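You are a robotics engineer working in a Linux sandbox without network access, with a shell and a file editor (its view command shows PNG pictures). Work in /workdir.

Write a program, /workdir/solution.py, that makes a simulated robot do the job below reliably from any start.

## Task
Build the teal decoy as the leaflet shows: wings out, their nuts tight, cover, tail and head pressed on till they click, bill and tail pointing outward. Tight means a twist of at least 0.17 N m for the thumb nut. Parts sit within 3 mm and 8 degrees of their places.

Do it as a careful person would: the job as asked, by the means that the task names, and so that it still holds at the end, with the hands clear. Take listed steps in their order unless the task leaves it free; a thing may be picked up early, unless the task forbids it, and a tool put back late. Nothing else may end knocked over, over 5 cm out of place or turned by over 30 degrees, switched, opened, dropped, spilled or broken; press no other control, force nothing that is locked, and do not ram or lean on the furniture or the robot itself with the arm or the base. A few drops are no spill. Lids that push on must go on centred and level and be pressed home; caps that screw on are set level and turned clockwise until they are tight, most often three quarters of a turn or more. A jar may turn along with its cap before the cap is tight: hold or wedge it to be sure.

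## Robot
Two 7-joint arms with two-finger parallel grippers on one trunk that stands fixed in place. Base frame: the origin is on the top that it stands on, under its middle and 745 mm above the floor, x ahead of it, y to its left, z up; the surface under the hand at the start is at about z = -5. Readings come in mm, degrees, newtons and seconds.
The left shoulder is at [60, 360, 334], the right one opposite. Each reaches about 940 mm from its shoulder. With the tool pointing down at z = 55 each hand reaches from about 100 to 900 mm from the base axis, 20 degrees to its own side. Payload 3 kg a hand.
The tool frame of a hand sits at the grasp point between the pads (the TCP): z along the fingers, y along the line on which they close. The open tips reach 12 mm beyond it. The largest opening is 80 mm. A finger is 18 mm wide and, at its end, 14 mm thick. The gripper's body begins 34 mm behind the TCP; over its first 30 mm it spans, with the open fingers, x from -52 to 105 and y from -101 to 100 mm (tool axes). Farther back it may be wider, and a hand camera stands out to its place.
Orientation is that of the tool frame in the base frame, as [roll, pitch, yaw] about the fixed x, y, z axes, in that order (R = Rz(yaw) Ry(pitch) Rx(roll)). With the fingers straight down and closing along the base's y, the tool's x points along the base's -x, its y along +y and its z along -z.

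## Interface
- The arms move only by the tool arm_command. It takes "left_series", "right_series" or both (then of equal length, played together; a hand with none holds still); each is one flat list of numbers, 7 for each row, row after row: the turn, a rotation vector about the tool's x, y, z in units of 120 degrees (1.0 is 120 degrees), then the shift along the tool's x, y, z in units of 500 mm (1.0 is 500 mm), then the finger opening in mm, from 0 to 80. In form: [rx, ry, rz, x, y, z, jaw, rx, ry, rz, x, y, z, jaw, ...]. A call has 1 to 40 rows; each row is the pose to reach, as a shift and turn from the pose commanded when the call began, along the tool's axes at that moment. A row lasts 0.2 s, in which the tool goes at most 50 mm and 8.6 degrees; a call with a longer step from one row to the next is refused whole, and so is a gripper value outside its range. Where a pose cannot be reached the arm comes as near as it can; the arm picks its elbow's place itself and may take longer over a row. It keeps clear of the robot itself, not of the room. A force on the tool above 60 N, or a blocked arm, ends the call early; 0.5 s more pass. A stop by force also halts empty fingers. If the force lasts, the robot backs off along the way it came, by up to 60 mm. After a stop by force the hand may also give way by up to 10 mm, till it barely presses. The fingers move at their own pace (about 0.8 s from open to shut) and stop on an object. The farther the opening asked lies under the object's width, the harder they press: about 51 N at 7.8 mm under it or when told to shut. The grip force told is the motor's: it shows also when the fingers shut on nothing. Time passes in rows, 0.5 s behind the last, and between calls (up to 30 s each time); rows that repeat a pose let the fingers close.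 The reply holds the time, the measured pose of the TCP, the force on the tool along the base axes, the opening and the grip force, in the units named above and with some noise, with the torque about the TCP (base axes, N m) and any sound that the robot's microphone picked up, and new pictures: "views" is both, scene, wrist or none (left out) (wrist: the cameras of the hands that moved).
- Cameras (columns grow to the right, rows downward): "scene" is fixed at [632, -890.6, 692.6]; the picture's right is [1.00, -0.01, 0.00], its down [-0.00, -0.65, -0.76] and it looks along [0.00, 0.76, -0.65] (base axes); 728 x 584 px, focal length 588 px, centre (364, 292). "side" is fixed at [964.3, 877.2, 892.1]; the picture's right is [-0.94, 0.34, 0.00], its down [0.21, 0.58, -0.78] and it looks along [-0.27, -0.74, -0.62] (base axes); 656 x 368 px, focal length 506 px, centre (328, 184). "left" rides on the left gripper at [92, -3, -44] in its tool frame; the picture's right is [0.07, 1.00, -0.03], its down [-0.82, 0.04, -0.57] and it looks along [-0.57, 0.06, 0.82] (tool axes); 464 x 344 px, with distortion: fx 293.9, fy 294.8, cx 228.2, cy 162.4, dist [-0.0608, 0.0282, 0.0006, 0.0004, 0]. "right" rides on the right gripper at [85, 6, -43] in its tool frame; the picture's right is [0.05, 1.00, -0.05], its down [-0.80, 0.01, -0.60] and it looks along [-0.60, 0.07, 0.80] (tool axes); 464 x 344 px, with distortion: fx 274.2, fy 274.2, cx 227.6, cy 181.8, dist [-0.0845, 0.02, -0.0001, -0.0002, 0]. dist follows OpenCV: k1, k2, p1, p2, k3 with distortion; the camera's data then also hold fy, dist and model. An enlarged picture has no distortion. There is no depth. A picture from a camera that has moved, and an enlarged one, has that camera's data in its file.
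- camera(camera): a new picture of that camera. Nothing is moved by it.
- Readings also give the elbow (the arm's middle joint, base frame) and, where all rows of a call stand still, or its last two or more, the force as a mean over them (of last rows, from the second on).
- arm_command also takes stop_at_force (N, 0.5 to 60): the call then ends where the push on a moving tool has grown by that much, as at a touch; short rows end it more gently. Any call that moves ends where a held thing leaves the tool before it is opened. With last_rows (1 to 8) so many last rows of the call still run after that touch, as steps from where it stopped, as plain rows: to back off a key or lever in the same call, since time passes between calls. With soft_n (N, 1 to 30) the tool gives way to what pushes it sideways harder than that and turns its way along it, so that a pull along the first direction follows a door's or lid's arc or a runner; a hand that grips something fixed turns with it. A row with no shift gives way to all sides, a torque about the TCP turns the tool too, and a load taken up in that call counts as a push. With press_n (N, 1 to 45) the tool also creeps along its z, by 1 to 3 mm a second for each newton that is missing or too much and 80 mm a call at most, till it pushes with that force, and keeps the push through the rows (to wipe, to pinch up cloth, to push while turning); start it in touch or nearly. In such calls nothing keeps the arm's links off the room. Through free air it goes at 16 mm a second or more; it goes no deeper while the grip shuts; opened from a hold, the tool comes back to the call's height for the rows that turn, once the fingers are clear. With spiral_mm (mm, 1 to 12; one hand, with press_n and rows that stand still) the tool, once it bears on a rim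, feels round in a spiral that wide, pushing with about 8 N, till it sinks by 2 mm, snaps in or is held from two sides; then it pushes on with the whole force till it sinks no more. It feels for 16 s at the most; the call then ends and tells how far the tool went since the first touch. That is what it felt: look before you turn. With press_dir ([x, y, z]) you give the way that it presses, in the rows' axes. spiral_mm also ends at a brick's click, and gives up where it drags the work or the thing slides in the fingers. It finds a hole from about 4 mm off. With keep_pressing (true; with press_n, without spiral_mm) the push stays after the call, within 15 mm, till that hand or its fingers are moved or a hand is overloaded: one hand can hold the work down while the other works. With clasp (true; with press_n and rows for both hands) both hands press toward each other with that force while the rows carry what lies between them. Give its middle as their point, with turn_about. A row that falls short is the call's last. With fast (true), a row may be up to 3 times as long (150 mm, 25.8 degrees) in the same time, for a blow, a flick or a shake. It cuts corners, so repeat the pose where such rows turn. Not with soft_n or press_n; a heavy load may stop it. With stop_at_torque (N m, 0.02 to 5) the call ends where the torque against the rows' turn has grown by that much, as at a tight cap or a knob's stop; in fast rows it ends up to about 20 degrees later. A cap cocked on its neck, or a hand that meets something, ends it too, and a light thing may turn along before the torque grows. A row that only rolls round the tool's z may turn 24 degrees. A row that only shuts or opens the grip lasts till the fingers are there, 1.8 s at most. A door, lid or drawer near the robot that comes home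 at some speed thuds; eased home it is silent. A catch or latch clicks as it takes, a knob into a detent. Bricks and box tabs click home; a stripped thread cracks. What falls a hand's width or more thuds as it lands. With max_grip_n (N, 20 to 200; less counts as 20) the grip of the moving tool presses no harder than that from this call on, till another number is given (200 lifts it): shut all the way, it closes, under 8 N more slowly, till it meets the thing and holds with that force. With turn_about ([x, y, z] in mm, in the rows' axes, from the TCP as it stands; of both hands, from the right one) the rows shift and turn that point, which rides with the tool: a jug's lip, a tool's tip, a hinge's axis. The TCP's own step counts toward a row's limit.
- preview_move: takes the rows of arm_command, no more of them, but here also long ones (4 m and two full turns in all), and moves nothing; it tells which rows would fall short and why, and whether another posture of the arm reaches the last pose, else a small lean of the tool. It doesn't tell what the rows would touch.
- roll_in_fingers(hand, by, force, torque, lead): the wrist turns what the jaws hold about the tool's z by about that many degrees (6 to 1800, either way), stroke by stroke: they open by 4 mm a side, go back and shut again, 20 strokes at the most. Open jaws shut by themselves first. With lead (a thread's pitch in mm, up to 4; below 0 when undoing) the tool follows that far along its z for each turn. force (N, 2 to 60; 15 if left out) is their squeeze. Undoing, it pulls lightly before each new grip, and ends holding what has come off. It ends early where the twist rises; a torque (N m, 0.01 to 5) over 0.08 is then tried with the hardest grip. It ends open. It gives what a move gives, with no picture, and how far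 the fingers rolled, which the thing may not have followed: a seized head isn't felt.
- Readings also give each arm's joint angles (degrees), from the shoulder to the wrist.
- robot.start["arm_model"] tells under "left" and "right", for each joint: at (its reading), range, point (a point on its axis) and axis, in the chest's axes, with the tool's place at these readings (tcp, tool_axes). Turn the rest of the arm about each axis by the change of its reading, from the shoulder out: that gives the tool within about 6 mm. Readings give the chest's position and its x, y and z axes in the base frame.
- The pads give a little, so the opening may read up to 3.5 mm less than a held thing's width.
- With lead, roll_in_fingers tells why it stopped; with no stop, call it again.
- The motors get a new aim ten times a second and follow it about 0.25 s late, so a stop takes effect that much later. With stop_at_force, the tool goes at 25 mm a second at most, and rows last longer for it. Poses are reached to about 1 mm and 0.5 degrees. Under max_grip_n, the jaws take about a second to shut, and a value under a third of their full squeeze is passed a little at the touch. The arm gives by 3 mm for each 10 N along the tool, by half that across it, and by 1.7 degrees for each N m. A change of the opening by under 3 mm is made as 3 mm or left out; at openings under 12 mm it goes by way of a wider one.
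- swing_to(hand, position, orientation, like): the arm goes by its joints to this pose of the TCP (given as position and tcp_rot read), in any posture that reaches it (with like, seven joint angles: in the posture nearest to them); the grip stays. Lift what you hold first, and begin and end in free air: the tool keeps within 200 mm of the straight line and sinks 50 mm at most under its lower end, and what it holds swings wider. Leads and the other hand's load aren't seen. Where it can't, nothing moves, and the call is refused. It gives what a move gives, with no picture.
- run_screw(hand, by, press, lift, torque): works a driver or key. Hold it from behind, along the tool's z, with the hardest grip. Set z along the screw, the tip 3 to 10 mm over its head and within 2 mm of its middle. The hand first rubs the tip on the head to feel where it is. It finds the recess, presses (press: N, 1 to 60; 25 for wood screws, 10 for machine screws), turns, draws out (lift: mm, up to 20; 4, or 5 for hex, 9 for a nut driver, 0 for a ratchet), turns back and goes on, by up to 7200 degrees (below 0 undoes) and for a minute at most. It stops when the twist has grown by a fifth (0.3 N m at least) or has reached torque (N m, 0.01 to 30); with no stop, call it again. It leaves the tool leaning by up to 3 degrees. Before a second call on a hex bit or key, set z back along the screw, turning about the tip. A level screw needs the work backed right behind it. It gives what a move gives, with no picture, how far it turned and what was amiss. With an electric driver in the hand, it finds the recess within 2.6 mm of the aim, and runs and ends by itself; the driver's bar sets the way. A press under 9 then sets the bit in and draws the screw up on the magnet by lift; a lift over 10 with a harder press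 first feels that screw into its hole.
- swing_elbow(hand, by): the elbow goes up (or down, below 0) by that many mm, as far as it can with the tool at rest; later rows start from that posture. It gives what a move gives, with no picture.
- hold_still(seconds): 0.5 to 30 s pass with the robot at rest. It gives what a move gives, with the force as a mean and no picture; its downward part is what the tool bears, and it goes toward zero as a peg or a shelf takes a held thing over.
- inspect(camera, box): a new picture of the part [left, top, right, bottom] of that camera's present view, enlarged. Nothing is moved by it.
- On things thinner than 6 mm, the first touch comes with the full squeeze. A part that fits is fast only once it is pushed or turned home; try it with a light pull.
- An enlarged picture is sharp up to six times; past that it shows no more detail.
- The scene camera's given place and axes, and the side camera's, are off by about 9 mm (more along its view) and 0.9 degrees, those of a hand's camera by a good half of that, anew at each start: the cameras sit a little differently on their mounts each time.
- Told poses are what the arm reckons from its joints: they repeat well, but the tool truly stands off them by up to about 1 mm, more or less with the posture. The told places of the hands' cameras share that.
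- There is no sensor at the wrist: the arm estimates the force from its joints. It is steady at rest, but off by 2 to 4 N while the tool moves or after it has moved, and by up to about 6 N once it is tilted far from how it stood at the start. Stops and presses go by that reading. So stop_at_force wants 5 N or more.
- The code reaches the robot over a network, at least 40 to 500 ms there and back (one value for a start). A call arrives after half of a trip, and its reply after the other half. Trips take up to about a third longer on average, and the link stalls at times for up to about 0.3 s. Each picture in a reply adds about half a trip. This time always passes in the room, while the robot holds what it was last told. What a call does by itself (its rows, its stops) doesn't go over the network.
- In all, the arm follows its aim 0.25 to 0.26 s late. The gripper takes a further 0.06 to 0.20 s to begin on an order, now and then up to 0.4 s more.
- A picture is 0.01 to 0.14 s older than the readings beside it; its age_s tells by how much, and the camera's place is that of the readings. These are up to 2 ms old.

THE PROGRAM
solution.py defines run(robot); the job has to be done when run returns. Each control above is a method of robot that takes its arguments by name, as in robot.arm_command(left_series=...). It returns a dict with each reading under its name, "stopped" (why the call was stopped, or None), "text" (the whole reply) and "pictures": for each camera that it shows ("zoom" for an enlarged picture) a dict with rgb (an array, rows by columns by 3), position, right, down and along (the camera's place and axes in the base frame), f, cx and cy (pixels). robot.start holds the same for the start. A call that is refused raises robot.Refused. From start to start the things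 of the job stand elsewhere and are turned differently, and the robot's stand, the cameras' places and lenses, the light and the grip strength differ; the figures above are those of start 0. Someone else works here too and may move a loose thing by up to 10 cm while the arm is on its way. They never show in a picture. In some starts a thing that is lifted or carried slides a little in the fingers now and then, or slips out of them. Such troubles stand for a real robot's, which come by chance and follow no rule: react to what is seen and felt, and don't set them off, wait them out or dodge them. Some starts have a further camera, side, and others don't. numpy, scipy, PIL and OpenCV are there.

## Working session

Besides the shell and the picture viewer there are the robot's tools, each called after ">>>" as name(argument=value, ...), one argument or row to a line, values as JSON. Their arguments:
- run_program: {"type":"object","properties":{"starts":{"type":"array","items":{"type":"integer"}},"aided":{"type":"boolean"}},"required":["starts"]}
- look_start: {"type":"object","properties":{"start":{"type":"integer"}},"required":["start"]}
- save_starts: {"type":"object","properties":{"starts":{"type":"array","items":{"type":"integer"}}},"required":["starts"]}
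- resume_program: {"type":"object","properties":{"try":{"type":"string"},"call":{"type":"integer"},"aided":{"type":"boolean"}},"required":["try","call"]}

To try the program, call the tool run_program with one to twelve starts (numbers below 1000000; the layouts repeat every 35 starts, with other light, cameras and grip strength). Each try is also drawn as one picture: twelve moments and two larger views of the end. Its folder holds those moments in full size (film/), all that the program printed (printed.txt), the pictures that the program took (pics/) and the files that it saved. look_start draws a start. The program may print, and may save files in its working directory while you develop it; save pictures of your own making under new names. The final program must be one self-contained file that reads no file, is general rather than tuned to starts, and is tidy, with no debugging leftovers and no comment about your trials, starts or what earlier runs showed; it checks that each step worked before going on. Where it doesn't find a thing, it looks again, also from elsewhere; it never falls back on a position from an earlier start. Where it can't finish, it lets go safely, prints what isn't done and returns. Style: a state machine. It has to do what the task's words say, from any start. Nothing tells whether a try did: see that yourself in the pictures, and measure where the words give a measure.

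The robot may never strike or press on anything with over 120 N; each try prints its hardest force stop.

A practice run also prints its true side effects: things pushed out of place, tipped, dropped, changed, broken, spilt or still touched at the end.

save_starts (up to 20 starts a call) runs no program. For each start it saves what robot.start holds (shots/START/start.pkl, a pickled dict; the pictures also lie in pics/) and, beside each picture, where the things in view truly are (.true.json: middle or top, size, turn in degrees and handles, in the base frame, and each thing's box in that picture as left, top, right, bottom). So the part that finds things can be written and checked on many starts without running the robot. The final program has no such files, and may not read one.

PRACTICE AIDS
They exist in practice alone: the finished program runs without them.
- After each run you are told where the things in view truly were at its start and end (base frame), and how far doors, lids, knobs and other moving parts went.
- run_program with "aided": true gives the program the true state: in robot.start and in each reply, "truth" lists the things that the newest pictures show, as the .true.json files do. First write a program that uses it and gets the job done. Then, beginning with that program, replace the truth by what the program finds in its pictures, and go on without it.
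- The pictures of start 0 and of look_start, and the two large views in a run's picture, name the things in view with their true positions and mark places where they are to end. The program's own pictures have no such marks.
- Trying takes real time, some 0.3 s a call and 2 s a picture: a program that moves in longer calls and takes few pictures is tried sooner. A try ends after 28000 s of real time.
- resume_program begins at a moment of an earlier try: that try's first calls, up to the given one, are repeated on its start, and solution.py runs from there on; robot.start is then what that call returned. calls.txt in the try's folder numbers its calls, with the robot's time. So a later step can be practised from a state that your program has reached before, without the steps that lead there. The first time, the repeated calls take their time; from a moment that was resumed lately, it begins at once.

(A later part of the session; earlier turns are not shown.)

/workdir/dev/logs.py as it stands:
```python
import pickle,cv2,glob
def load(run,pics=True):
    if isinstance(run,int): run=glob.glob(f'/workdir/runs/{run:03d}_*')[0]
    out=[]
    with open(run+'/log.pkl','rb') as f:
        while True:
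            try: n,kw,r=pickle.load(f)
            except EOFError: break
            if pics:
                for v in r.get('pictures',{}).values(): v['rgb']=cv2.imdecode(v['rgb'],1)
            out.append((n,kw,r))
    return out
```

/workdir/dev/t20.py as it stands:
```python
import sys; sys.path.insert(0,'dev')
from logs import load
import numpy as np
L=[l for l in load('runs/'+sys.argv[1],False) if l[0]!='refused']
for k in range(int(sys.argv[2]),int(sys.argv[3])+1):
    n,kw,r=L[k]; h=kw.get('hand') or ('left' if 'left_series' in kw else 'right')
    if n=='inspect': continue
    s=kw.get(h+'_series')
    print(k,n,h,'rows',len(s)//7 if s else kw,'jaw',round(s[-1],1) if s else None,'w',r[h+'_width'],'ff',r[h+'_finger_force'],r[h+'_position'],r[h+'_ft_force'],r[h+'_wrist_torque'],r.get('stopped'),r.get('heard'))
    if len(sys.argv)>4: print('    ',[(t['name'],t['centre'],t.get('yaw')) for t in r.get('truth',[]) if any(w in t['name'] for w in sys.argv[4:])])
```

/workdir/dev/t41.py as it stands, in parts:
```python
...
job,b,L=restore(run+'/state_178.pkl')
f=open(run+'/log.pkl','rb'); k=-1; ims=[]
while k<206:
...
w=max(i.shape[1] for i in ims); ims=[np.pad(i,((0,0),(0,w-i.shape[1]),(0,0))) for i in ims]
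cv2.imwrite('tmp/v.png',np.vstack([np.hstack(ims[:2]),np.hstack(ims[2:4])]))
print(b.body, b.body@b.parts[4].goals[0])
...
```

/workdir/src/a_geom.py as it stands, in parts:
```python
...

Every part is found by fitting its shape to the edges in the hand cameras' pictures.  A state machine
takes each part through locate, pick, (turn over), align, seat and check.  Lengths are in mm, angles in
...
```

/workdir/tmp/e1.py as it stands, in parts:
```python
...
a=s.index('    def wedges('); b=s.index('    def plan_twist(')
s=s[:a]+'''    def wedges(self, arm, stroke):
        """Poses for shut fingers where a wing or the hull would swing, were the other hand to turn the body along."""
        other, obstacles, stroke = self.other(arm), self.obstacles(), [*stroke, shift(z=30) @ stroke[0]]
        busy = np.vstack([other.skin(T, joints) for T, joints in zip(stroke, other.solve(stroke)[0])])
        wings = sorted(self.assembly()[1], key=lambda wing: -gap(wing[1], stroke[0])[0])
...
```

```bash
cd /workdir; python3 dev/sum.py 028; grep -h "wedged" runs/028*/out.txt; grep -h -A5 "TEST" runs/028*/out.txt | grep "check "
```

```text
== 028_start101
  cal 0.65 found 0.36 exam 0.70 last 0.65 body 0.11 held 0.58 check 0.55 | handovers 1 asides 0 shoves 0 doubtful 1 presses 1 screws 2
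   CHECK right nut  #277 t=909 -> the body is not where it was
   tighten  right nut  #262 t=819 wedged True rose ['45.0', '45.0', '33.0'] body turned -0.1
   tighten  left nut  #327 t=1236 wedged True rose ['10.0'] body turned -1.3
== 028_start124
  cal 0.67 found 0.47 exam 0.69 last 0.61 body 0.48 held 0.59 check 0.52 | handovers 1 asides 0 shoves 0 doubtful 0 presses 1 screws 2
   PICK right wing  #179 t=437 -> the right wing slipped out of the right hand
   ALIGN right nut  #295 t=704 -> the right nut slipped out of the right hand
   tighten  right nut  #364 t=1029 wedged True rose ['10.0'] body turned 0.9
   tighten  left nut  #407 t=1334 wedged True rose ['10.0'] body turned 1.2
== 028_start165
  cal 0.65 found 0.51 exam 0.69 last 0.64 body 0.07 held 0.12 check 0.56 | handovers 6 asides 2 shoves 0 doubtful 0 presses 0 screws 2
   ALIGN cover  #149 t=374 -> the cover is not made out in the hand
   ALIGN cover  #162 t=419 -> the cover is not made out in the hand
   RECOVER cover  #170 t=449 -> the cover slipped out of the left hand
   HAND_OVER cover  #223 t=567 -> the cover slipped out of the left hand
   PICK left wing  #313 t=782 -> the left wing slipped out of the right hand
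   PICK left wing  #430 t=1091 -> the left wing slipped out of the left hand
   CHECK right nut  #532 t=1512 -> the body is not where it was
   ALIGN tail  #626 t=1967 -> the tail is not made out in the hand
   ALIGN tail  #640 t=2012 -> the tail is not made out in the hand
   ALIGN tail  #656 t=2072 -> the tail is not made out in the hand
   RECOVER tail  #663 t=2097 -> the tail slipped out of the left hand
   PICK head  #759 t=2353 -> the head slipped out of the left hand
   tighten  right nut  #549 t=1570 wedged True rose ['45.0', '10.0'] body turned -0.5
   tighten  left nut  #603 t=1896 wedged True rose ['10.0'] body turned 1.9
== 028_start43
  cal 0.73 found 0.58 exam 0.69 last 0.70 body 0.57 held 0.63 check 0.64 | handovers 2 asides 1 shoves 0 doubtful 0 presses 1 screws 2
   tighten  right nut  #253 t=874 wedged True rose ['1.0'] body turned -0.1
   tighten  left nut  #299 t=1224 wedged True rose ['15.0'] body turned 0.2
== 028_start65
  cal 0.69 found 0.55 exam 0.69 last 0.69 body 0.50 held 0.60 check 0.62 | handovers 1 asides 0 shoves 0 doubtful 0 presses 1 screws 2
   tighten  right nut  #263 t=816 wedged True rose ['1.0'] body turned 0.1
   tighten  left nut  #310 t=1142 wedged True rose ['10.0'] body turned -3.3
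== 028_start88
  cal 0.64 found 0.54 exam 0.65 last 0.02 body 0.13 held 0.62 check 0.60 | handovers 2 asides 0 shoves 0 doubtful 0 presses 1 screws 2
   PICK left nut  #279 t=856 -> the left nut is not where it was
   CHECK left nut  #373 t=1270 -> the body is not where it was
   tighten  right nut  #262 t=788 wedged True rose ['2.0'] body turned -0.2
   tighten  left nut  #363 t=1200 wedged True rose ['15.0'] body turned -4.1
== 028_start91
  cal 0.70 found 0.54 exam 0.73 last 0.63 body 0.13 held 0.61 check 0.62 | handovers 1 asides 1 shoves 0 doubtful 0 presses 1 screws 2
   CHECK right nut  #274 t=896 -> the body is not where it was
   PICK head  #394 t=1395 -> the head slipped out of the right hand
   tighten  right nut  #261 t=845 wedged True NOT ['45.0', '45.0', '45.0'] body turned -0.9
   tighten  right nut  #294 t=963 wedged True rose ['2.0'] body turned -2.3
   tighten  left nut  #341 t=1263 wedged True rose ['2.0'] body turned -1.5
== 028_start96
  cal 0.63 found 0.51 exam 0.69 last 0.65 body 0.49 held 0.54 check 0.54 | handovers 2 asides 1 shoves 0 doubtful 0 presses 0 screws 2
   tighten  right nut  #256 t=866 wedged True rose ['21.0'] body turned -2.8
   tighten  left nut  #302 t=1196 wedged True rose ['10.0'] body turned -0.3
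   wedged True [127.46  -9.04 -21.33] 65
   wedged True [213.03  -4.   -15.47] 45
   wedged True [-42.25 208.69 -30.21] 0
   wedged True [  22.41 -214.56  -23.27] 0
   wedged True [ 79.93 205.23 -31.5 ] 0
   wedged True [-103.98 -193.25  -23.09] 0
   wedged True [-219.47   43.93  -26.67] 25
   wedged True [202.22 -77.44 -21.53] 65
   wedged True [-203.75   20.    -24.92] 25
   wedged True [196.24 -53.27 -18.36] 45
   wedged True [208.78 -18.29 -21.65] 45
   wedged True [120.61 -36.89 -21.13] 65
   wedged True [-112.14   58.28  -15.55] 45
   wedged True [-101.56   77.12  -15.7 ] 45
   wedged True [-180.87   96.81  -18.02] 25
   wedged True [206.07 -12.73 -21.93] 45
   wedged True [-191.55   56.4   -20.73] 65
   check 0.72 [ 0.19 -0.58  0.55 -3.62  0.19 -0.25]
   check 0.71 [-0.12 -0.45  1.08 -3.59  0.62 -0.15]
   check 0.73 [ 0.36 -0.69  0.5  -3.75 -1.67 -0.39]
   check 0.65 [ 0.04 -0.33  0.93 -3.53 -1.42 -0.37]
   check 0.67 [ 0.21 -0.43  0.34 -3.29 -0.05 -0.  ]
   check 0.66 [-0.31 -0.44  0.6  -3.48  0.24 -0.12]
   check 0.74 [ 0.11 -0.45  1.03 -3.43  2.96 -0.09]
   check 0.69 [ 0.09 -0.44  0.47 -3.31 -0.13 -0.04]
```

```bash
cd /workdir && sed -n '/^EXAMINE cover/,/^EXAMINE right wing/p;/^EXAMINE tail/,/^EXAMINE head/p' runs/028_start165/out.txt | grep -v "found " | cut -c1-170; sed -n '/^SCREW right nut/,/^EXAMINE left nut/p' runs/028_start165/out.txt | cut -c1-170
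```

```text
EXAMINE cover  #139 t=349
   examined 0.82 [536.96 274.47  17.72] 0.4
PLAN cover  #143 t=361
   plan False [('left', 1.4, 6.4, 0), ('left', 1.6, 4.1, 0)]
PICK cover  #143 t=361
   last look 0.77 [-0.49  0.81 -0.04  0.02  0.04 -0.  ]
   took 51.3 51.8 [-1.2  2.  -2.2] [0.65 0.47]
   lifted [ 0.6  0.5 -0.5]
ALIGN cover  #149 t=374
   body merit 0.38 [ 2.19 -0.16 -0.7   0.   -0.04 -0.38]
   body merit 0.59 [-0.45  0.02  0.06 -0.    0.    0.22]
   held merit 0.18 0.36 [ 2.65 -8.25 -3.72  7.63 -3.85 -3.05]
Trouble: the cover is not made out in the hand
RECOVER cover  #153 t=385
   body anew [0.47 0.28 0.47 0.28 0.47 0.28 0.47 0.28] [ 0.53  0.8   0.37  0.    0.1  -0.08]
PLAN cover  #162 t=419
   plan False [('left', 0, 0, None), ('left', 1.0, 4.1, 0)]
ALIGN cover  #162 t=419
   body merit 0.36 [ 0.08 -0.79  0.08  0.01 -0.04 -0.02]
   body merit 0.55 [-0.41 -0.62  0.05 -0.    0.   -0.08]
   held merit 0.19 0.28 [ 0.21 -3.09  7.31 -2.42 -1.57 -3.61]
Trouble: the cover is not made out in the hand
RECOVER cover  #170 t=449
      [171 arm_command] heard: thud | stopped in row 33 (left hand): the held thing left the tool; the commanded pose is now the measured one
Trouble: the cover slipped out of the left hand
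RECOVER cover  #171 t=457
   body anew [0.47 0.27 0.46 0.27 0.46 0.27 0.46 0.26] [-0.59 -0.84  0.18  0.   -0.01  0.09]
SEARCH cover  #179 t=482
CHOOSE cover  #213 t=527
EXAMINE cover  #213 t=527
   examined 0.78 [463.61 482.78   6.48] 179.7
PLAN cover  #217 t=550
   plan False [('left', 1.3, 8.9, 0), ('right', 2.5, 4.1, 105), ('right', 2.5, 4.1, 0)]
PICK cover  #217 t=550
   last look 0.78 [ 0.54 -1.24 -0.19  0.22  0.    0.03]
   took 52.0 51.8 [-0.4  1.1 -2. ] [0.34 0.47]
   lifted [0.1 0.9 0.9]
HAND_OVER cover  #223 t=567
      [225 arm_command] stopped in row 9 (left hand): the held thing left the tool; the commanded pose is now the measured one
Trouble: the cover slipped out of the left hand
RECOVER cover  #225 t=572
   body anew [0.46 0.26 0.46 0.26 0.47 0.26 0.46 0.27] [ 0.12  0.03  0.06 -0.    0.01 -0.08]
SEARCH cover  #234 t=596
CHOOSE cover  #268 t=643
EXAMINE cover  #268 t=643
   examined 0.78 [477.43 416.2   12.97] 172.6
PLAN cover  #272 t=667
   plan False [('left', 1.5, 9.8, 7), ('right', 2.5, 4.1, 75), ('right', 2.5, 4.1, 0)]
PICK cover  #272 t=667
   last look 0.82 [ 0.19 -1.89  0.27  0.31 -0.03  0.08]
   took 52.0 51.8 [-0.6  1.8 -0.3] [0.59 0.04]
   lifted [ 0.8  0.9 -1.4]
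HAND_OVER cover  #279 t=687
   held merit 0.54 0.52 [-0.3  -0.48  0.57 -0.08  0.09 -0.23]
   took 51.0 51.8 [-1.5  0.5  0.1] [0.48 0.32]
ALIGN cover  #290 t=723
   body merit 0.60 [-1.   -1.78  0.4  -0.03  0.04  0.13]
   body merit 0.36 [ 0.83  2.47  0.    0.01  0.01 -0.09]
   held merit 0.13 0.68 [ 4.25  0.17  6.32  0.3   0.73 -0.09]
SEAT cover  #296 t=742
      [297 arm_command] stopped in row 16 (right hand): the force on the tool changed by as much as was asked; the commanded pose now lies on the row's line, as far along
   short 4.8 [ 0.3  1.8 -0.4] [ 0.44 -0.07  4.79]
      [299 arm_command] heard: snap
      [302 arm_command] stopped in row 4 (right hand): the force on the tool changed by as much as was asked; the commanded pose now lies on the row's line, as far along 
   short 0.3 [ 0.8  3.4 -0.1] [-0.06  0.43  0.29]
CHECK cover  #304 t=754
   body merit 0.67 [ 0.78  1.82  0.21  0.02 -0.03  0.2 ]
   body merit 0.61 [ 0.09 -1.4  -0.1   0.   -0.03  0.02]
   check 0.61 [ 0.09 -0.13 -0.24  0.    0.   -0.08]
CHOOSE cover  #309 t=771
EXAMINE left wing  #309 t=771
   examined 0.79 [ 496.31 -177.06   14.81] 0.2
PLAN left wing  #313 t=782
   plan True [('right', 0.7, 6.8, 0), ('right', 1.4, 3.3, 0)]
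PICK left wing  #313 t=782
   last look 0.82 [-0.79 -0.37 -0.54 -0.01  0.03  0.04]
   took 27.2 27.8 [ 0.3  2.  -1.5] [0.46 0.29]
      [319 arm_command] stopped in row 2 (right hand): the held thing left the tool; the commanded pose is now the measured one
Trouble: the left wing slipped out of the right hand
RECOVER left wing  #319 t=794
   body anew [0.51 0.31 0.51 0.31 0.51 0.29 0.3  0.52] [-0.26  0.31 -0.25  0.    0.03 -0.01]
SEARCH left wing  #328 t=823
CHOOSE left wing  #361 t=864
EXAMINE left wing  #361 t=864
   examined 0.78 [ 501.43 -176.04   14.22] 0.1
PLAN left wing  #365 t=890
   plan True [('left', 1.0, 5.2, 5), ('left', 1.5, 2.5, 5)]
PICK left wing  #365 t=890
   last look 0.80 [-0.79 -1.21 -0.32  0.02 -0.03  0.01]
   took 26.9 27.8 [-0.5  2.2  1.5] [1.56 0.2 ]
   lifted [ 0.   1.1 -2.9]
SET_ASIDE left wing  #374 t=918
      [377 arm_command] stopped in row 16 (left hand): the force on the tool changed by as much as was asked; the commanded pose now lies on the row's line, as far along 
CHOOSE left wing  #379 t=936
EXAMINE head  #379 t=936
   examined 0.69 [513.32 153.31  13.2 ] 94.1
PLAN head  #386 t=972
   plan True [('left', 3.6, 2.3, 37), ('left', 3.3, 1.5, 37)]
PICK head  #386 t=972
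   last look 0.68 [ 1.43 -2.72  0.61  0.2   0.03 -0.07]
      [390 arm_command] stopped in row 12 (left hand): the force on the tool changed by as much as was asked; the commanded pose now lies on the row's line, as far along 
   took 37.7 36.7 [-1.   3.3 -1.1] [1.5  0.22]
   lifted [-0.6 -1.5 -0.1]
SET_ASIDE head  #392 t=989
      [394 arm_command] stopped in row 17 (left hand): the force on the tool changed by as much as was asked; the commanded pose now lies on the row's line, as far along 
CHOOSE head  #396 t=1004
EXAMINE right wing  #396 t=1004
EXAMINE tail  #616 t=1943
   examined 0.71 [423.81 306.48  20.99] 0.5
PLAN tail  #620 t=1953
   plan False [('left', 1.0, 5.4, 0), ('left', 1.0, 4.3, 0)]
PICK tail  #620 t=1953
   last look 0.68 [-1.42 -1.05  0.29  0.06 -0.2   0.11]
   took 30.9 31.8 [-1.4  1.2  0.4] [0.23 0.06]
   lifted [ 1.8 -0.2 -2.2]
ALIGN tail  #626 t=1967
   body merit 0.62 [ 0.48  0.82 -0.66 -0.02 -0.05 -0.14]
   body merit 0.43 [-0.37 -0.53  0.02  0.    0.    0.22]
   held merit 0.10 0.20 [-1.9  -2.61 -5.73  1.72 -1.16 -4.62]
Trouble: the tail is not made out in the hand
RECOVER tail  #631 t=1980
   body anew [0.55 0.26 0.56 0.26 0.56 0.23 0.55 0.25] [ 1.13  1.31 -0.14  0.05  0.13 -0.05]
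PLAN tail  #640 t=2012
   plan False [('left', 0, 0, None), ('left', 1.0, 4.3, 0)]
ALIGN tail  #640 t=2012
   body merit 0.44 [ 1.44  0.94  0.57 -0.    0.01  0.21]
   body merit 0.39 [-0.81 -1.13 -0.05 -0.   -0.    0.85]
   held merit 0.09 0.12 [-0.3  -0.36 -0.48 -0.02 -0.17  0.73]
Trouble: the tail is not made out in the hand
RECOVER tail  #647 t=2037
   body anew [0.55 0.26 0.55 0.27 0.55 0.25 0.55 0.26] [-0.5   0.43 -0.4   0.01 -0.01 -1.19]
PLAN tail  #656 t=2072
   plan False [('left', 0, 0, None), ('left', 1.0, 4.3, 0)]
ALIGN tail  #656 t=2072
   body merit 0.44 [ 0.61  0.44  0.08 -0.    0.    0.3 ]
   body merit 0.43 [-0.89 -0.86 -0.03 -0.    0.    0.64]
   held merit 0.11 0.16 [ 0.09 -0.9   1.2   0.02  0.26  0.29]
Trouble: the tail is not made out in the hand
RECOVER tail  #663 t=2097
      [664 arm_command] heard: thud | stopped in row 13 (left hand): the held thing left the tool; the commanded pose is now the measured one
Trouble: the tail slipped out of the left hand
RECOVER tail  #664 t=2101
   body anew [0.51 0.25 0.51 0.25 0.51 0.26 0.51 0.24] [-0.9  -1.52  0.17 -0.   -0.   -1.  ]
SEARCH tail  #672 t=2126
CHOOSE tail  #706 t=2172
EXAMINE tail  #706 t=2172
   examined 0.73 [416.57 520.21   3.69] 170.7
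PLAN tail  #710 t=2191
   plan False [('left', 2.1, 5.6, 6), ('right', 1, 0, 53), ('left', 3.4, 2.4, 48), ('left', 3.4, 2.4, 5)]
PICK tail  #710 t=2191
   last look 0.68 [ 1.64 -1.73  0.28  0.29  0.    0.41]
   took 31.3 31.8 [-0.1  2.  -1. ] [0.63 0.41]
   lifted [-1.3 -0.4 -0.5]
HAND_OVER tail  #717 t=2233
   held merit 0.61 0.61 [ 0.91 -0.08 -0.97 -0.57  0.66 -0.15]
   took 2.4 1.5 [ 2.8 -0.1 -1. ] [0.6  0.46]
HAND_OVER tail  #730 t=2275
   held merit 0.62 0.56 [ 2.11 -0.94 -0.37  0.15  0.59  0.71]
   took 30.9 31.8 [-1.2  2.1  0.4] [0.25 0.32]
ALIGN tail  #742 t=2307
   body merit 0.52 [ 2.55  0.67  0.18  0.    0.01 -1.05]
   body merit 0.51 [-1.98 -0.05 -0.37 -0.   -0.    0.93]
   held merit 0.58 0.58 [-0.36 -0.81  1.27 -0.38  0.79 -0.64]
SEAT tail  #747 t=2322
      [748 arm_command] heard: snap | stopped in row 21 (left hand): the force on the tool changed by as much as was asked; the commanded pose now lies on the row's line,
   short -0.2 [-1.3  2.2 -0.6] [ 0.07  0.11 -0.24]
CHECK tail  #750 t=2329
   body merit 0.62 [-0.27  0.15  0.22 -0.01  0.    0.19]
   body merit 0.63 [-0.77 -0.66  0.79 -0.03  0.    0.2 ]
   check 0.62 [ 0.07  0.01 -0.59  0.47  0.1  -0.69]
CHOOSE tail  #755 t=2344
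EXAMINE head  #755 t=2344
SCREW right nut  #526 t=1333
      [527 roll_in_fingers] fingers rolled: 720.0 | strokes: 7
   turns 2.9 [-1.08 -1.71  2.8 ]
      [529 roll_in_fingers] fingers rolled: 720.0 | strokes: 5
   turns 0.9 [-0.58 -2.41  0.9 ]
      [531 roll_in_fingers] fingers rolled: 561.0 | strokes: 6 | stopped: the twist at the wrist rose to the torque asked for
   turns -0.7 [ 0.12 -3.01 -2.1 ]
CHECK right nut  #532 t=1512
   body merit 0.07 [ 0.21  1.78  0.13 -0.    0.    0.13]
   body merit 0.08 [-0.23 -0.01  0.09  0.   -0.   -0.12]
Trouble: the body is not where it was
RECOVER right nut  #536 t=1522
   body anew [0.16 0.08 0.49 0.3  0.49 0.29 0.29 0.49] [ 14.82   1.71  -0.35   0.01   0.09 -21.14]
CHECK right nut  #543 t=1546
   body merit 0.70 [ 0.32  1.13  0.23  0.   -0.01  0.2 ]
   body merit 0.55 [-0.03  0.23 -0.55  0.   -0.04 -0.14]
   check 0.73 [-0.06 -0.25 -0.74 -0.1   0.95 -0.08]
TIGHTEN right nut  #549 t=1570
   wedged True [ 79.93 205.23 -31.5 ] 0
      [555 roll_in_fingers] fingers rolled: 45.0 | strokes: 1
      [557 roll_in_fingers] fingers rolled: 10.0 | strokes: 2 | stopped: the twist at the wrist rose to the torque asked for
CHECK right nut  #561 t=1620
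   body merit 0.63 [-0.58 -0.12  0.66  0.   -0.   -0.49]
   body merit 0.63 [ 0.58 -0.44 -0.14  0.   -0.01 -0.01]
   check 0.74 [-0.26 -0.12 -0.84  0.35  1.33  0.25]
CHOOSE right nut  #565 t=1629
EXAMINE left nut  #565 t=1629
```

```bash
cd /workdir && cat > dev/pics.py <<'E'
import sys,pickle,cv2,numpy as np
run='runs/'+sys.argv[1]; R=[tuple(map(int,a.split('-'))) for a in sys.argv[2:]]
f=open(run+'/log.pkl','rb'); k=-1; ims=[]
while k<R[-1][1]:
    n,kw,r=pickle.load(f)
    if n=='refused': continue
    k+=1
    if n=='inspect' and any(a<=k<=b for a,b in R):
        im=cv2.imdecode(r['pictures']['zoom']['rgb'],1)[:,:,::-1]; s=min(400/im.shape[1],300/im.shape[0]); im=cv2.resize(im,None,fx=s,fy=s,interpolation=cv2.INTER_AREA)
        im=np.pad(im,((0,301-im.shape[0]),(0,401-im.shape[1]),(0,0))).copy(); cv2.putText(im,str(k),(5,20),0,.6,(0,255,255),2); ims.append(im)
ims+=[ims[0]*0]*(-len(ims)%3)
cv2.imwrite('tmp/v.png',np.vstack([np.hstack(ims[i:i+3]) for i in range(0,len(ims),3)]))
E
python3 dev/pics.py 028_start165 146-149 160-162 623-626 
```

```text
(no output)
```

View /workdir/tmp/v.png

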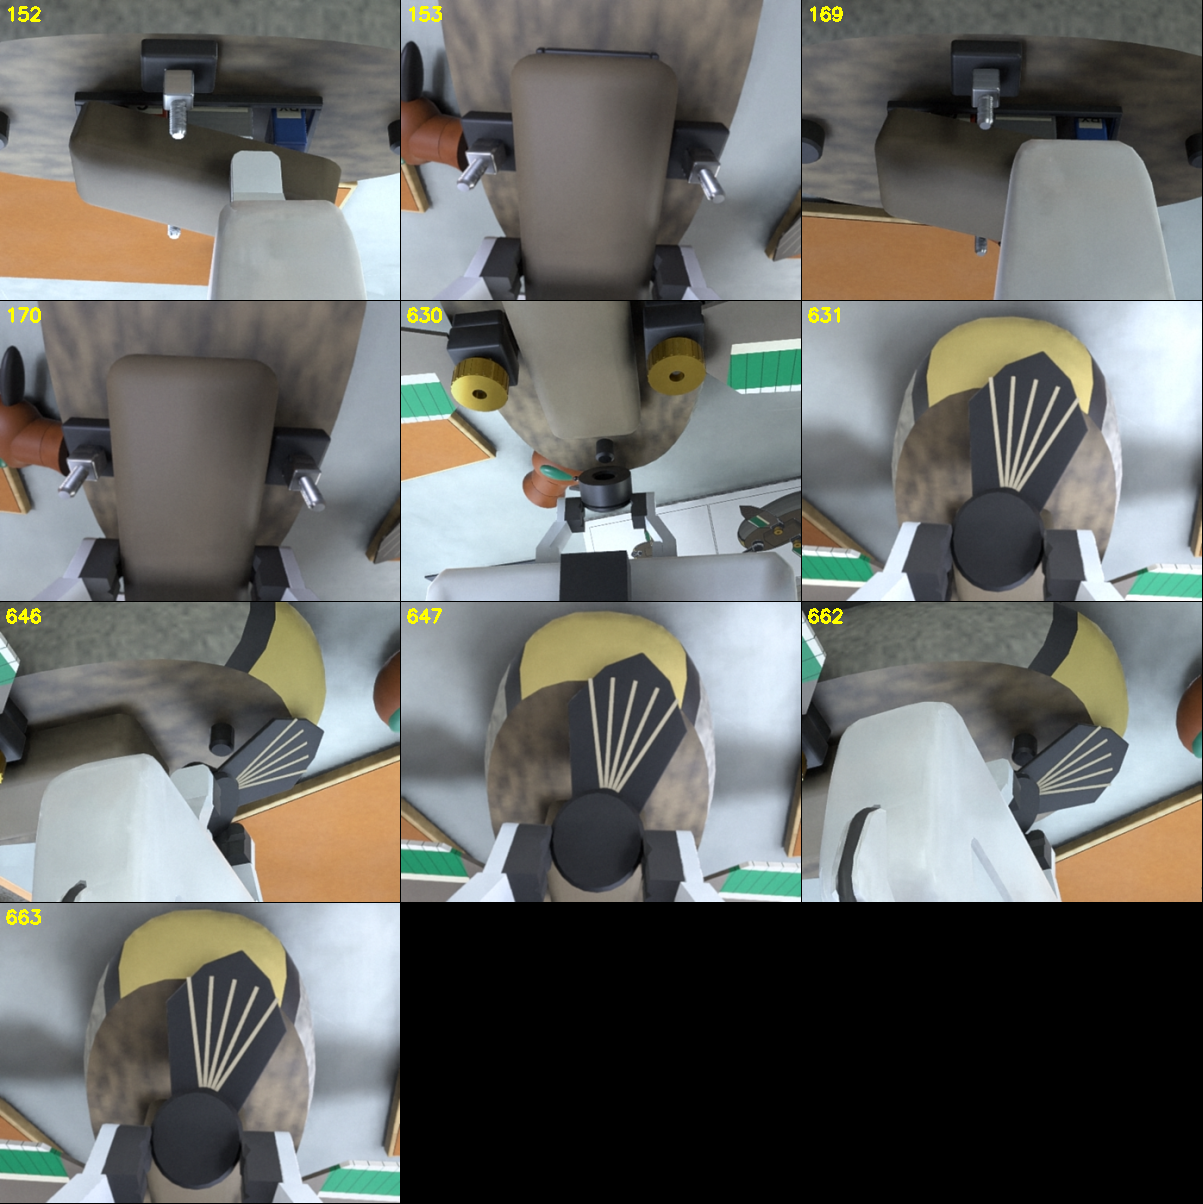

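```bash
cd /workdir && python3 dev/pics.py 028_start165 150-153 166-170 627-631 644-647 660-663; python3 dev/t20.py 028_start165 147 171 | cut -c1-150
```

```text
147 arm_command left rows 12 jaw 64.2 w 63.9 ff 0.0 [530.6, 256.9, 22.7] [-1.0, 2.1, -1.6] [-0.23, -0.08, 0.09] None None
148 arm_command left rows 3 jaw 0.0 w 51.3 ff 57.1 [530.6, 256.9, 23.0] [-1.2, 2.0, -2.2] [-0.21, -0.09, 0.1] None None
149 arm_command left rows 2 jaw 0.0 w 51.0 ff 53.1 [530.1, 257.4, 68.6] [-0.6, 2.5, -2.7] [-0.36, -0.04, 0.06] None None
150 arm_command left rows 21 jaw 0.0 w 50.7 ff 53.4 [509.7, 36.0, 112.2] [-1.9, 2.3, 4.1] [-0.27, -0.46, 0.15] None None
151 arm_command right rows 28 jaw 80.0 w 79.9 ff 0.1 [550.7, -162.1, 252.1] [0.1, -0.6, 0.3] [-0.06, 0.03, -0.21] None None
154 arm_command left rows 33 jaw 0.0 w 50.7 ff 53.2 [473.8, 500.3, 287.2] [1.6, 0.0, -0.3] [-0.01, 0.19, 0.07] None None
155 arm_command left rows 8 jaw 0.0 w 50.7 ff 53.1 [470.1, 539.7, 300.3] [-0.7, 1.5, -0.8] [-0.15, -0.04, -0.05] None None
156 arm_command right rows 28 jaw 80.0 w 79.9 ff 0.1 [468.7, -539.2, 298.8] [-0.5, 1.3, -3.1] [-0.02, 0.06, -0.03] None None
157 arm_command right rows 24 jaw 80.0 w 79.9 ff 0.1 [495.9, 25.7, 359.9] [0.3, 1.1, -3.8] [0.03, -0.02, -0.04] None None
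159 arm_command right rows 26 jaw 80.0 w 79.9 ff 0.0 [611.0, -46.5, 339.4] [0.1, 1.9, -1.0] [-0.11, 0.12, 0.15] None None
161 arm_command right rows 17 jaw 80.0 w 79.9 ff 0.1 [645.3, 66.0, 338.3] [0.0, 0.4, -1.2] [0.0, -0.16, -0.19] None None
163 arm_command right rows 32 jaw 80.0 w 79.9 ff 0.1 [512.5, -394.6, 307.8] [-0.6, 0.2, -2.4] [0.31, -0.13, 0.0] None None
164 arm_command right rows 16 jaw 80.0 w 79.9 ff 0.1 [471.5, -539.6, 301.3] [0.2, 1.4, -3.1] [-0.02, 0.2, -0.08] None None
165 swing_to right rows {'hand': 'right', 'position': [470.0, -540.0, 300.0], 'orientation': [180, 0, 180], 'like': [-20.497000811186943, -14.97520840
166 arm_command left rows 33 jaw 0.0 w 50.7 ff 53.4 [507.9, 76.9, 134.9] [-1.6, 2.3, 0.4] [-0.24, -0.14, 0.07] None None
167 arm_command left rows 8 jaw 0.0 w 50.7 ff 52.7 [512.2, 36.9, 111.1] [-2.1, 1.2, 2.6] [-0.15, -0.31, 0.13] None None
168 arm_command right rows 27 jaw 80.0 w 79.9 ff 0.0 [546.0, -133.1, 284.4] [0.3, 0.7, -0.3] [-0.06, -0.01, -0.19] None None
171 arm_command left rows 33 jaw 0.0 w 0.0 ff 5.9 [474.8, 501.6, 285.3] [-1.6, 1.4, -0.3] [-0.17, -0.16, 0.08] stopped in row 33 (left hand): the held
```

View /workdir/tmp/v.png

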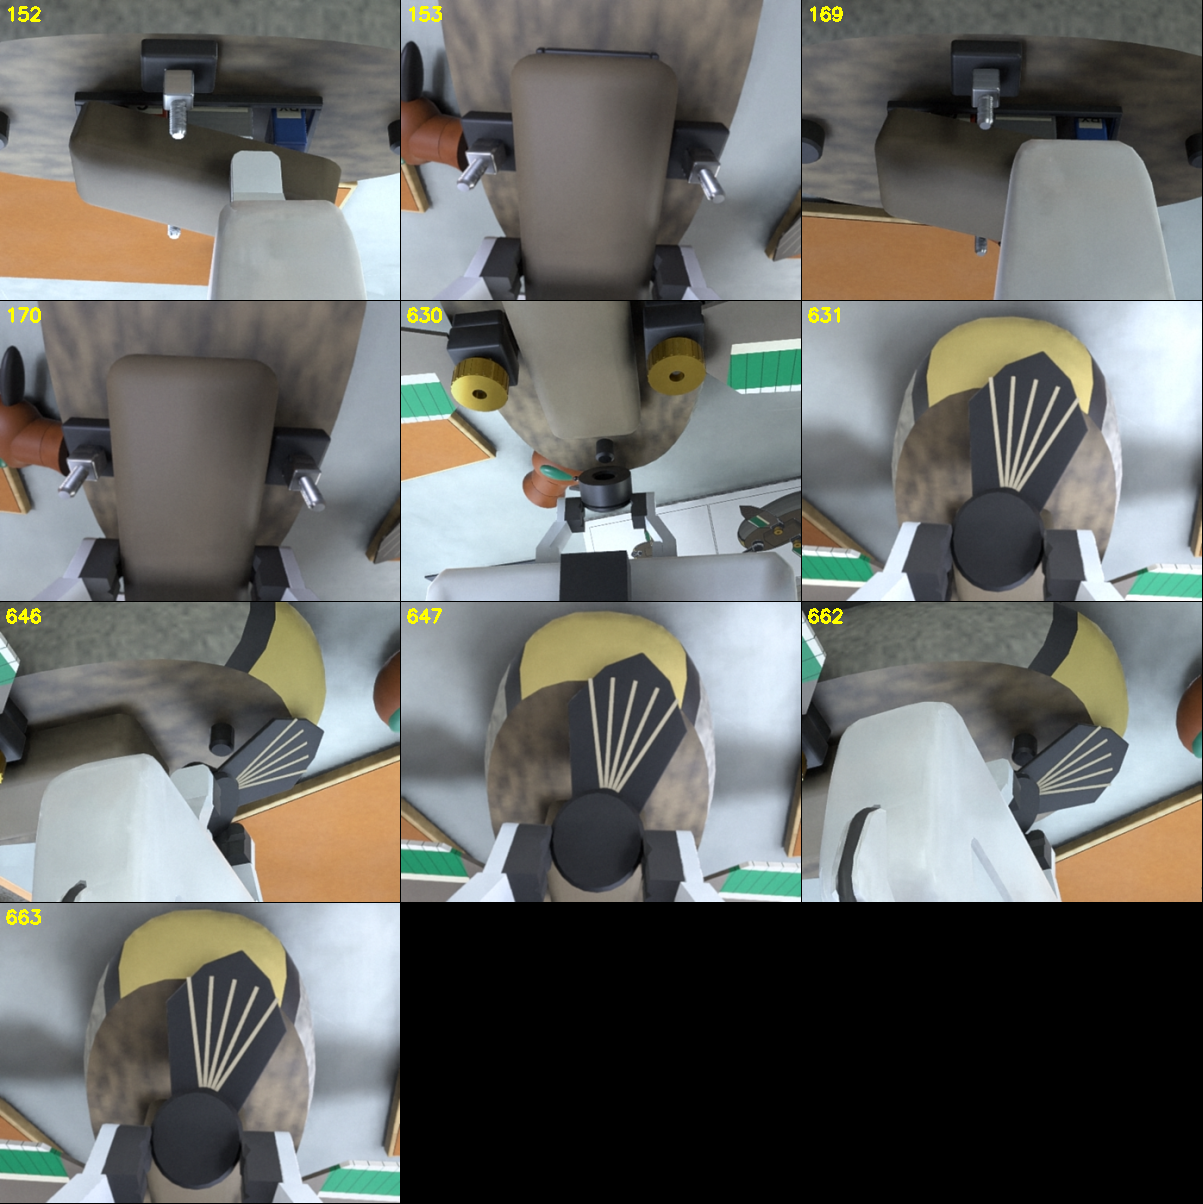

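```bash
cd /workdir && cat src/c_vision.py; ls runs/028_start165/state*
```

```text
# ---------------------------------------------------------------- fitting shapes to pictures

GLARE = 245   # brightness from which on the edges of a pale thing are lost against the table


class View:
    """An enlarged (so undistorted) picture; mount corrects the pose that its camera reports."""

    def __init__(self, picture, mount, blockers=()):
        self.rgb, self.mount, self.blockers = picture['rgb'], mount, list(blockers)
        self.told = camera_pose(picture)
        self.f, self.centre = picture['f'], np.array([picture['cx'], picture['cy']]) - 0.5
        self.size = np.array(self.rgb.shape[1::-1])
        self.smooth = cv2.GaussianBlur(self.rgb.astype(np.float32), (0, 0), 0.9)

    @property
    def pose(self):
        return self.told @ self.mount

    def project(self, points):
        local = carry(invert(self.pose), points)
        return self.f * local[..., :2] / np.maximum(local[..., 2:], 1) + self.centre

    def holds(self, pixels, border=3):
        return ((pixels > border) & (pixels < self.size - 1 - border)).all(-1)

    def shows(self, points, blockers=()):
        seen = self.holds(self.project(points))
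        for shape, T in self.blockers + list(blockers):
            back = invert(T)
            seen &= ~shape.hides(carry(back, points), carry(back, self.pose[:3, 3]), 0.8)
        return seen


def showing(views, points, share=0.3):
    return [view for view in views if view.holds(view.project(points)).mean() > share]


def camera_pose(picture):
    axes = np.array([picture['right'], picture['down'], picture['along']]).T
    return frame(picture['position'], Rotation.from_matrix(axes).as_matrix())


def read(image, pixels):
    where = np.ascontiguousarray(pixels, np.float32)
    return cv2.remap(image, where, None, cv2.INTER_LINEAR, borderMode=cv2.BORDER_REPLICATE)


class Match:
    """For samples of a shape's outline, the picture's edges that run alike within reach (mm)."""

    def __init__(self, shape, T, view, reach, blockers=(), count=260):
        self.view = view
        camera = view.pose
        index, fraction, weights, outward = shape.outline(carry(invert(T), camera[:3, 3]), count)
        points = carry(T, shape.on_edges(index, fraction))
        seen = view.shows(points, blockers)
        self.share = seen.mean() if len(seen) else 0.0
        self.index, self.fraction, self.weights = index[seen], fraction[seen], weights[seen]
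        self.points = points = points[seen]
        if len(points) == 0:
            return
        self.pixels = view.project(points)
        tangent = unit(view.project(carry(T, shape.on_edges(self.index, self.fraction + 0.01))) - self.pixels)
        self.across = across = tangent @ [[0, 1], [-1, 0]]
        local = carry(invert(camera), points)
        self.pixel = np.median(local[:, 2]) / view.f
        self.normals = np.c_[across, -(across * local[:, :2]).sum(1) / local[:, 2]] @ camera[:3, :3].T
        half = int(np.ceil(reach / self.pixel)) + 3
        steps = np.arange(-half, half + 1)
        where = self.pixels[:, None] + steps[:, None] * across[:, None]
        lanes = np.array([read(view.smooth, where + t * tangent[:, None]) for t in (-3, -1.5, 0, 1.5, 3)])
        profile = np.average(lanes, 0, (1, 2, 2, 2, 1))
        self.weights = self.weights * np.where(shape.pale & (profile[:, half].min(1) > GLARE), 0.1, 1)
        rise = np.gradient(profile, axis=1)
        steep, stray = (rise ** 2).sum(-1), (((lanes[-1] - lanes[0]) / 6) ** 2).sum(-1)
        inside = shape.contrast[self.index] * np.sign((outward[seen] @ T[:3, :3].T * self.normals).sum(1))[:, None]
        fitting = np.where((rise * inside[:, None]).sum(-1) > 0, 0.3, 1)
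        slope = np.sqrt(steep)
        before, here, after = slope[:, :-2], slope[:, 1:-1], slope[:, 2:]
        floor = 1.6 + 0.012 * profile.mean(-1)
        strength = (steep / (steep + floor ** 2) * (0.7 + 0.3 * slope / (slope + 8))
                    * (steep / (steep + stray + 1e-6)) ** 6 * fitting * view.holds(where, 1))[:, 1:-1]
        strength = strength * ((here >= before) & (here > after))
        place = steps[1:-1] + 0.5 * (after - before) / np.maximum(2 * here - before - after, 1e-6)
        strongest = np.argsort(-strength, axis=1)[:, :min(6, half)]
        self.strengths = np.take_along_axis(strength, strongest, 1)
        self.offsets = np.clip(np.take_along_axis(place, strongest, 1), -half, half) * local[:, 2:] / view.f

    def slope_of(self, origin):
        """How the samples move across their edges with a twist about the origin."""
        return np.c_[self.normals, np.cross(self.points - origin, self.normals)]

    def support(self, moved=0.0, within=0.3):
        width = np.hypot(within, self.pixel) * np.where(self.weights < 0.5, 2, 1)
        miss = (self.offsets - np.reshape(moved, (-1, 1))) / width[:, None]
        return (self.strengths * np.exp(-0.5 * miss ** 2)).max(1)


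def agree(matches, J, sigma, drift, reach, search):
    """The step of the unknowns that lays most samples on edges, given their spread and drift so far."""
    columns = min(m.offsets.shape[1] for m in matches)
    offsets = np.vstack([m.offsets[:, :columns] for m in matches])
    strengths = np.vstack([m.strengths[:, :columns] for m in matches])
    weights = np.concatenate([m.weights for m in matches])
    pixel = np.concatenate([np.full(len(m.points), m.pixel) for m in matches])

    def settle(step, widths):
        for width in widths:
            width = np.hypot(width, 0.7 * pixel)
            miss = offsets - (J @ step)[:, None]
            odds = strengths ** 2 * np.exp(-0.5 * (miss / width[:, None]) ** 2)
            total = odds.sum(1)
            trust = weights * odds.max(1) / (odds.max(1) + 0.15) / (3 * width ** 2)
            goal = (odds * offsets).sum(1) / (total + 1e-9)
            step = np.linalg.solve(J.T * trust @ J + np.diag(sigma ** -2.0),
                                   J.T @ (trust * goal) - drift / sigma ** 2)
        merit = (np.sqrt(weights) * odds.max(1)).sum() - (((step + drift) / sigma) ** 2).sum()
        return merit, step

    widths = reach * np.array([0.5, 0.35, 0.25, 0.18, 0.12, 0.08, 0.08])
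    results = [settle(np.zeros(len(sigma)), widths), settle(np.zeros(len(sigma)), widths[3:])]
    if search:
        scatter = np.linalg.inv(J.T @ J / len(J) / (0.3 * reach) ** 2 + np.diag(sigma ** -2.0))
        trials = np.random.default_rng(0).standard_normal((1500, len(sigma))) @ np.linalg.cholesky(scatter).T
        grid = np.linspace(-1.5 * reach, 1.5 * reach, 49)
        table = (strengths[:, None] * np.exp(-0.5 * ((offsets[:, None] - grid[:, None]) / (0.12 * reach)) ** 2)).max(2)
        cells = np.clip(np.rint(trials @ J.T / (grid[1] - grid[0])).astype(int) + 24, 0, 48)
        merits = table[np.arange(len(J)), cells] @ np.sqrt(weights)
        results += [settle(trials[k], widths[3:]) for k in np.argsort(-merits)[:6]]
    return max(results, key=lambda r: r[0])[1]


ARM_ERROR = spread(0.35, 0.35, 0.06, 0.06)


def fit(shape, guess, views, sigma, reach=6.0, blockers=(), slack=1.0, mount_sigma=None, count=260):
    """Lays a shape on the pictures' edges; gives its pose, the share of its outline found, and its scale.

    Each picture may be off by the arm's error (times slack).  With mount_sigma the cameras' mounts are
    corrected in place and the shape's scale is found too.
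    """
    centre = frame(shape.middle)
    start = guess @ centre
    T, scale, sized = start, 1.0, shape
    mounts = list({id(v.mount): v.mount for v in views}.values()) if mount_sigma is not None else []
    stations = list({tuple(np.round(v.told[:3, 3] / 4)) for v in views})
    slack = slack if len(stations) > 1 else 1e-3
    reaches = [reach, max(reach / 2, 2.0), 2.0, 1.5] if reach > 2 else [reach, 1.5]
    for k, reach in enumerate(reaches):
        pose = T @ frame(-sized.middle)
        matches = [Match(sized, pose, v, reach + slack, blockers, count) for v in views]
        matches = [m for m in matches if len(m.points) > 8]
        if not matches:
            return guess, 0.0, 1.0
        blocks = []
        for m in matches:
            camera = m.view.pose
            of_camera = -m.slope_of(camera[:3, 3])
            of_mount = np.c_[of_camera[:, :3] @ camera[:3, :3], of_camera[:, 3:] @ camera[:3, :3]]
            station = tuple(np.round(m.view.told[:3, 3] / 4))
            blocks.append(np.hstack([m.slope_of(T[:3, 3]), (m.normals * (m.points - T[:3, 3])).sum(1)[:, None]]
                                    + [of_mount * (m.view.mount is mount) for mount in mounts]
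                                    + [of_camera * (station == s) for s in stations]))
        sigmas = np.r_[sigma, 0.03 if mounts else 1e-6, np.ravel([mount_sigma] * len(mounts)),
                       np.tile(slack * ARM_ERROR, len(stations))]
        drift = np.r_[twist_between(start, T), scale - 1, np.ravel([twist_between(np.eye(4), m) for m in mounts]),
                      np.zeros(6 * len(stations))]
        step = agree(matches, np.vstack(blocks), sigmas, drift, reach, search=reach > 2)
        T = nudge(T, step[:6])
        for j, mount in enumerate(mounts):
            mount[:] = mount @ nudge(np.eye(4), step[7 + 6 * j:13 + 6 * j])
        if mounts:
            scale *= 1 + step[6]
            sized = shape.scaled(scale)
    found = np.concatenate([m.support(J @ step) for m, J in zip(matches, blocks)])
    weights = np.sqrt(np.concatenate([m.weights for m in matches]))
    return T @ frame(-sized.middle), found @ weights / (weights.sum() + 3), scale


def best(fits):
    return max(fits, key=lambda found: found[1])


def fit_part(part, guess, views, blockers, count=260):
    """The best fit of a loose part, among the ways round that look alike, and its merit."""
    for sigma, reach in ((spread(4, 4, 6, 6), 8), (spread(2, 2, 3, 3), 3)):
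        fits = [fit(part.shape, guess @ twin, views, sigma, reach, blockers, count=count) for twin in part.twins]
        guess, merit, _ = best(fits)
    return part.squared(guess), merit


def calibrate(shape, guess, views):
    """Finds the cameras' mounts (in place) from pictures of a level thing; gives its pose, merit and scale."""
    mounts = list({id(v.mount): v.mount for v in views}.values())
    mount_sigma = spread(5, 10, 0.6, 0.6)
    keys = np.array([[60, 0, 0], [-60, 0, 0], [0, 40, 10], [0, -40, 10]])
    sigma = np.r_[spread(20, 20, 0.01, 5), 0.03, np.tile(mount_sigma, len(mounts))]

    def misses(x, sightings):
        for mount, twist in zip(mounts, x[7:].reshape(-1, 6)):
            mount[:] = nudge(np.eye(4), twist)
        points = carry(nudge(guess, x[:6]), keys * (1 + x[6]))
        return np.r_[np.ravel([(v.project(points) - pixels) * 650 / v.f for v, pixels in sightings]), x / sigma]

    x = np.zeros(len(sigma))
    for _ in range(3):
        sized, sightings = shape.scaled(1 + x[6]), []
        for view in views:
            T = fit(sized, nudge(guess, x[:6]), [view], spread(6, 6, 0.5, 1.5), reach=14)[0]
            T, merit, _ = fit(sized, T, [view], spread(8, 8, 0.5, 1), reach=4)
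            if merit > 0.45:
                sightings.append((view, view.project(carry(T, keys * (1 + x[6])))))
        x = least_squares(misses, x, x_scale=sigma, loss='soft_l1', args=[sightings]).x
        misses(x, sightings)
    T, merit, scale = fit(shape.scaled(1 + x[6]), nudge(guess, x[:6]), views, spread(2, 2, 0.01, 1), reach=2,
                          mount_sigma=mount_sigma)
    return T, merit * len(sightings) / len(views), scale * (1 + x[6])
runs/028_start165/state_116.pkl
runs/028_start165/state_139.pkl
runs/028_start165/state_213.pkl
runs/028_start165/state_268.pkl
runs/028_start165/state_309.pkl
runs/028_start165/state_361.pkl
runs/028_start165/state_379.pkl
runs/028_start165/state_396.pkl
runs/028_start165/state_426.pkl
runs/028_start165/state_479.pkl
runs/028_start165/state_505.pkl
runs/028_start165/state_565.pkl
runs/028_start165/state_616.pkl
runs/028_start165/state_64.pkl
runs/028_start165/state_706.pkl
runs/028_start165/state_755.pkl
runs/028_start165/state_809.pkl
runs/028_start165/state_853.pkl
runs/028_start165/state_93.pkl
```

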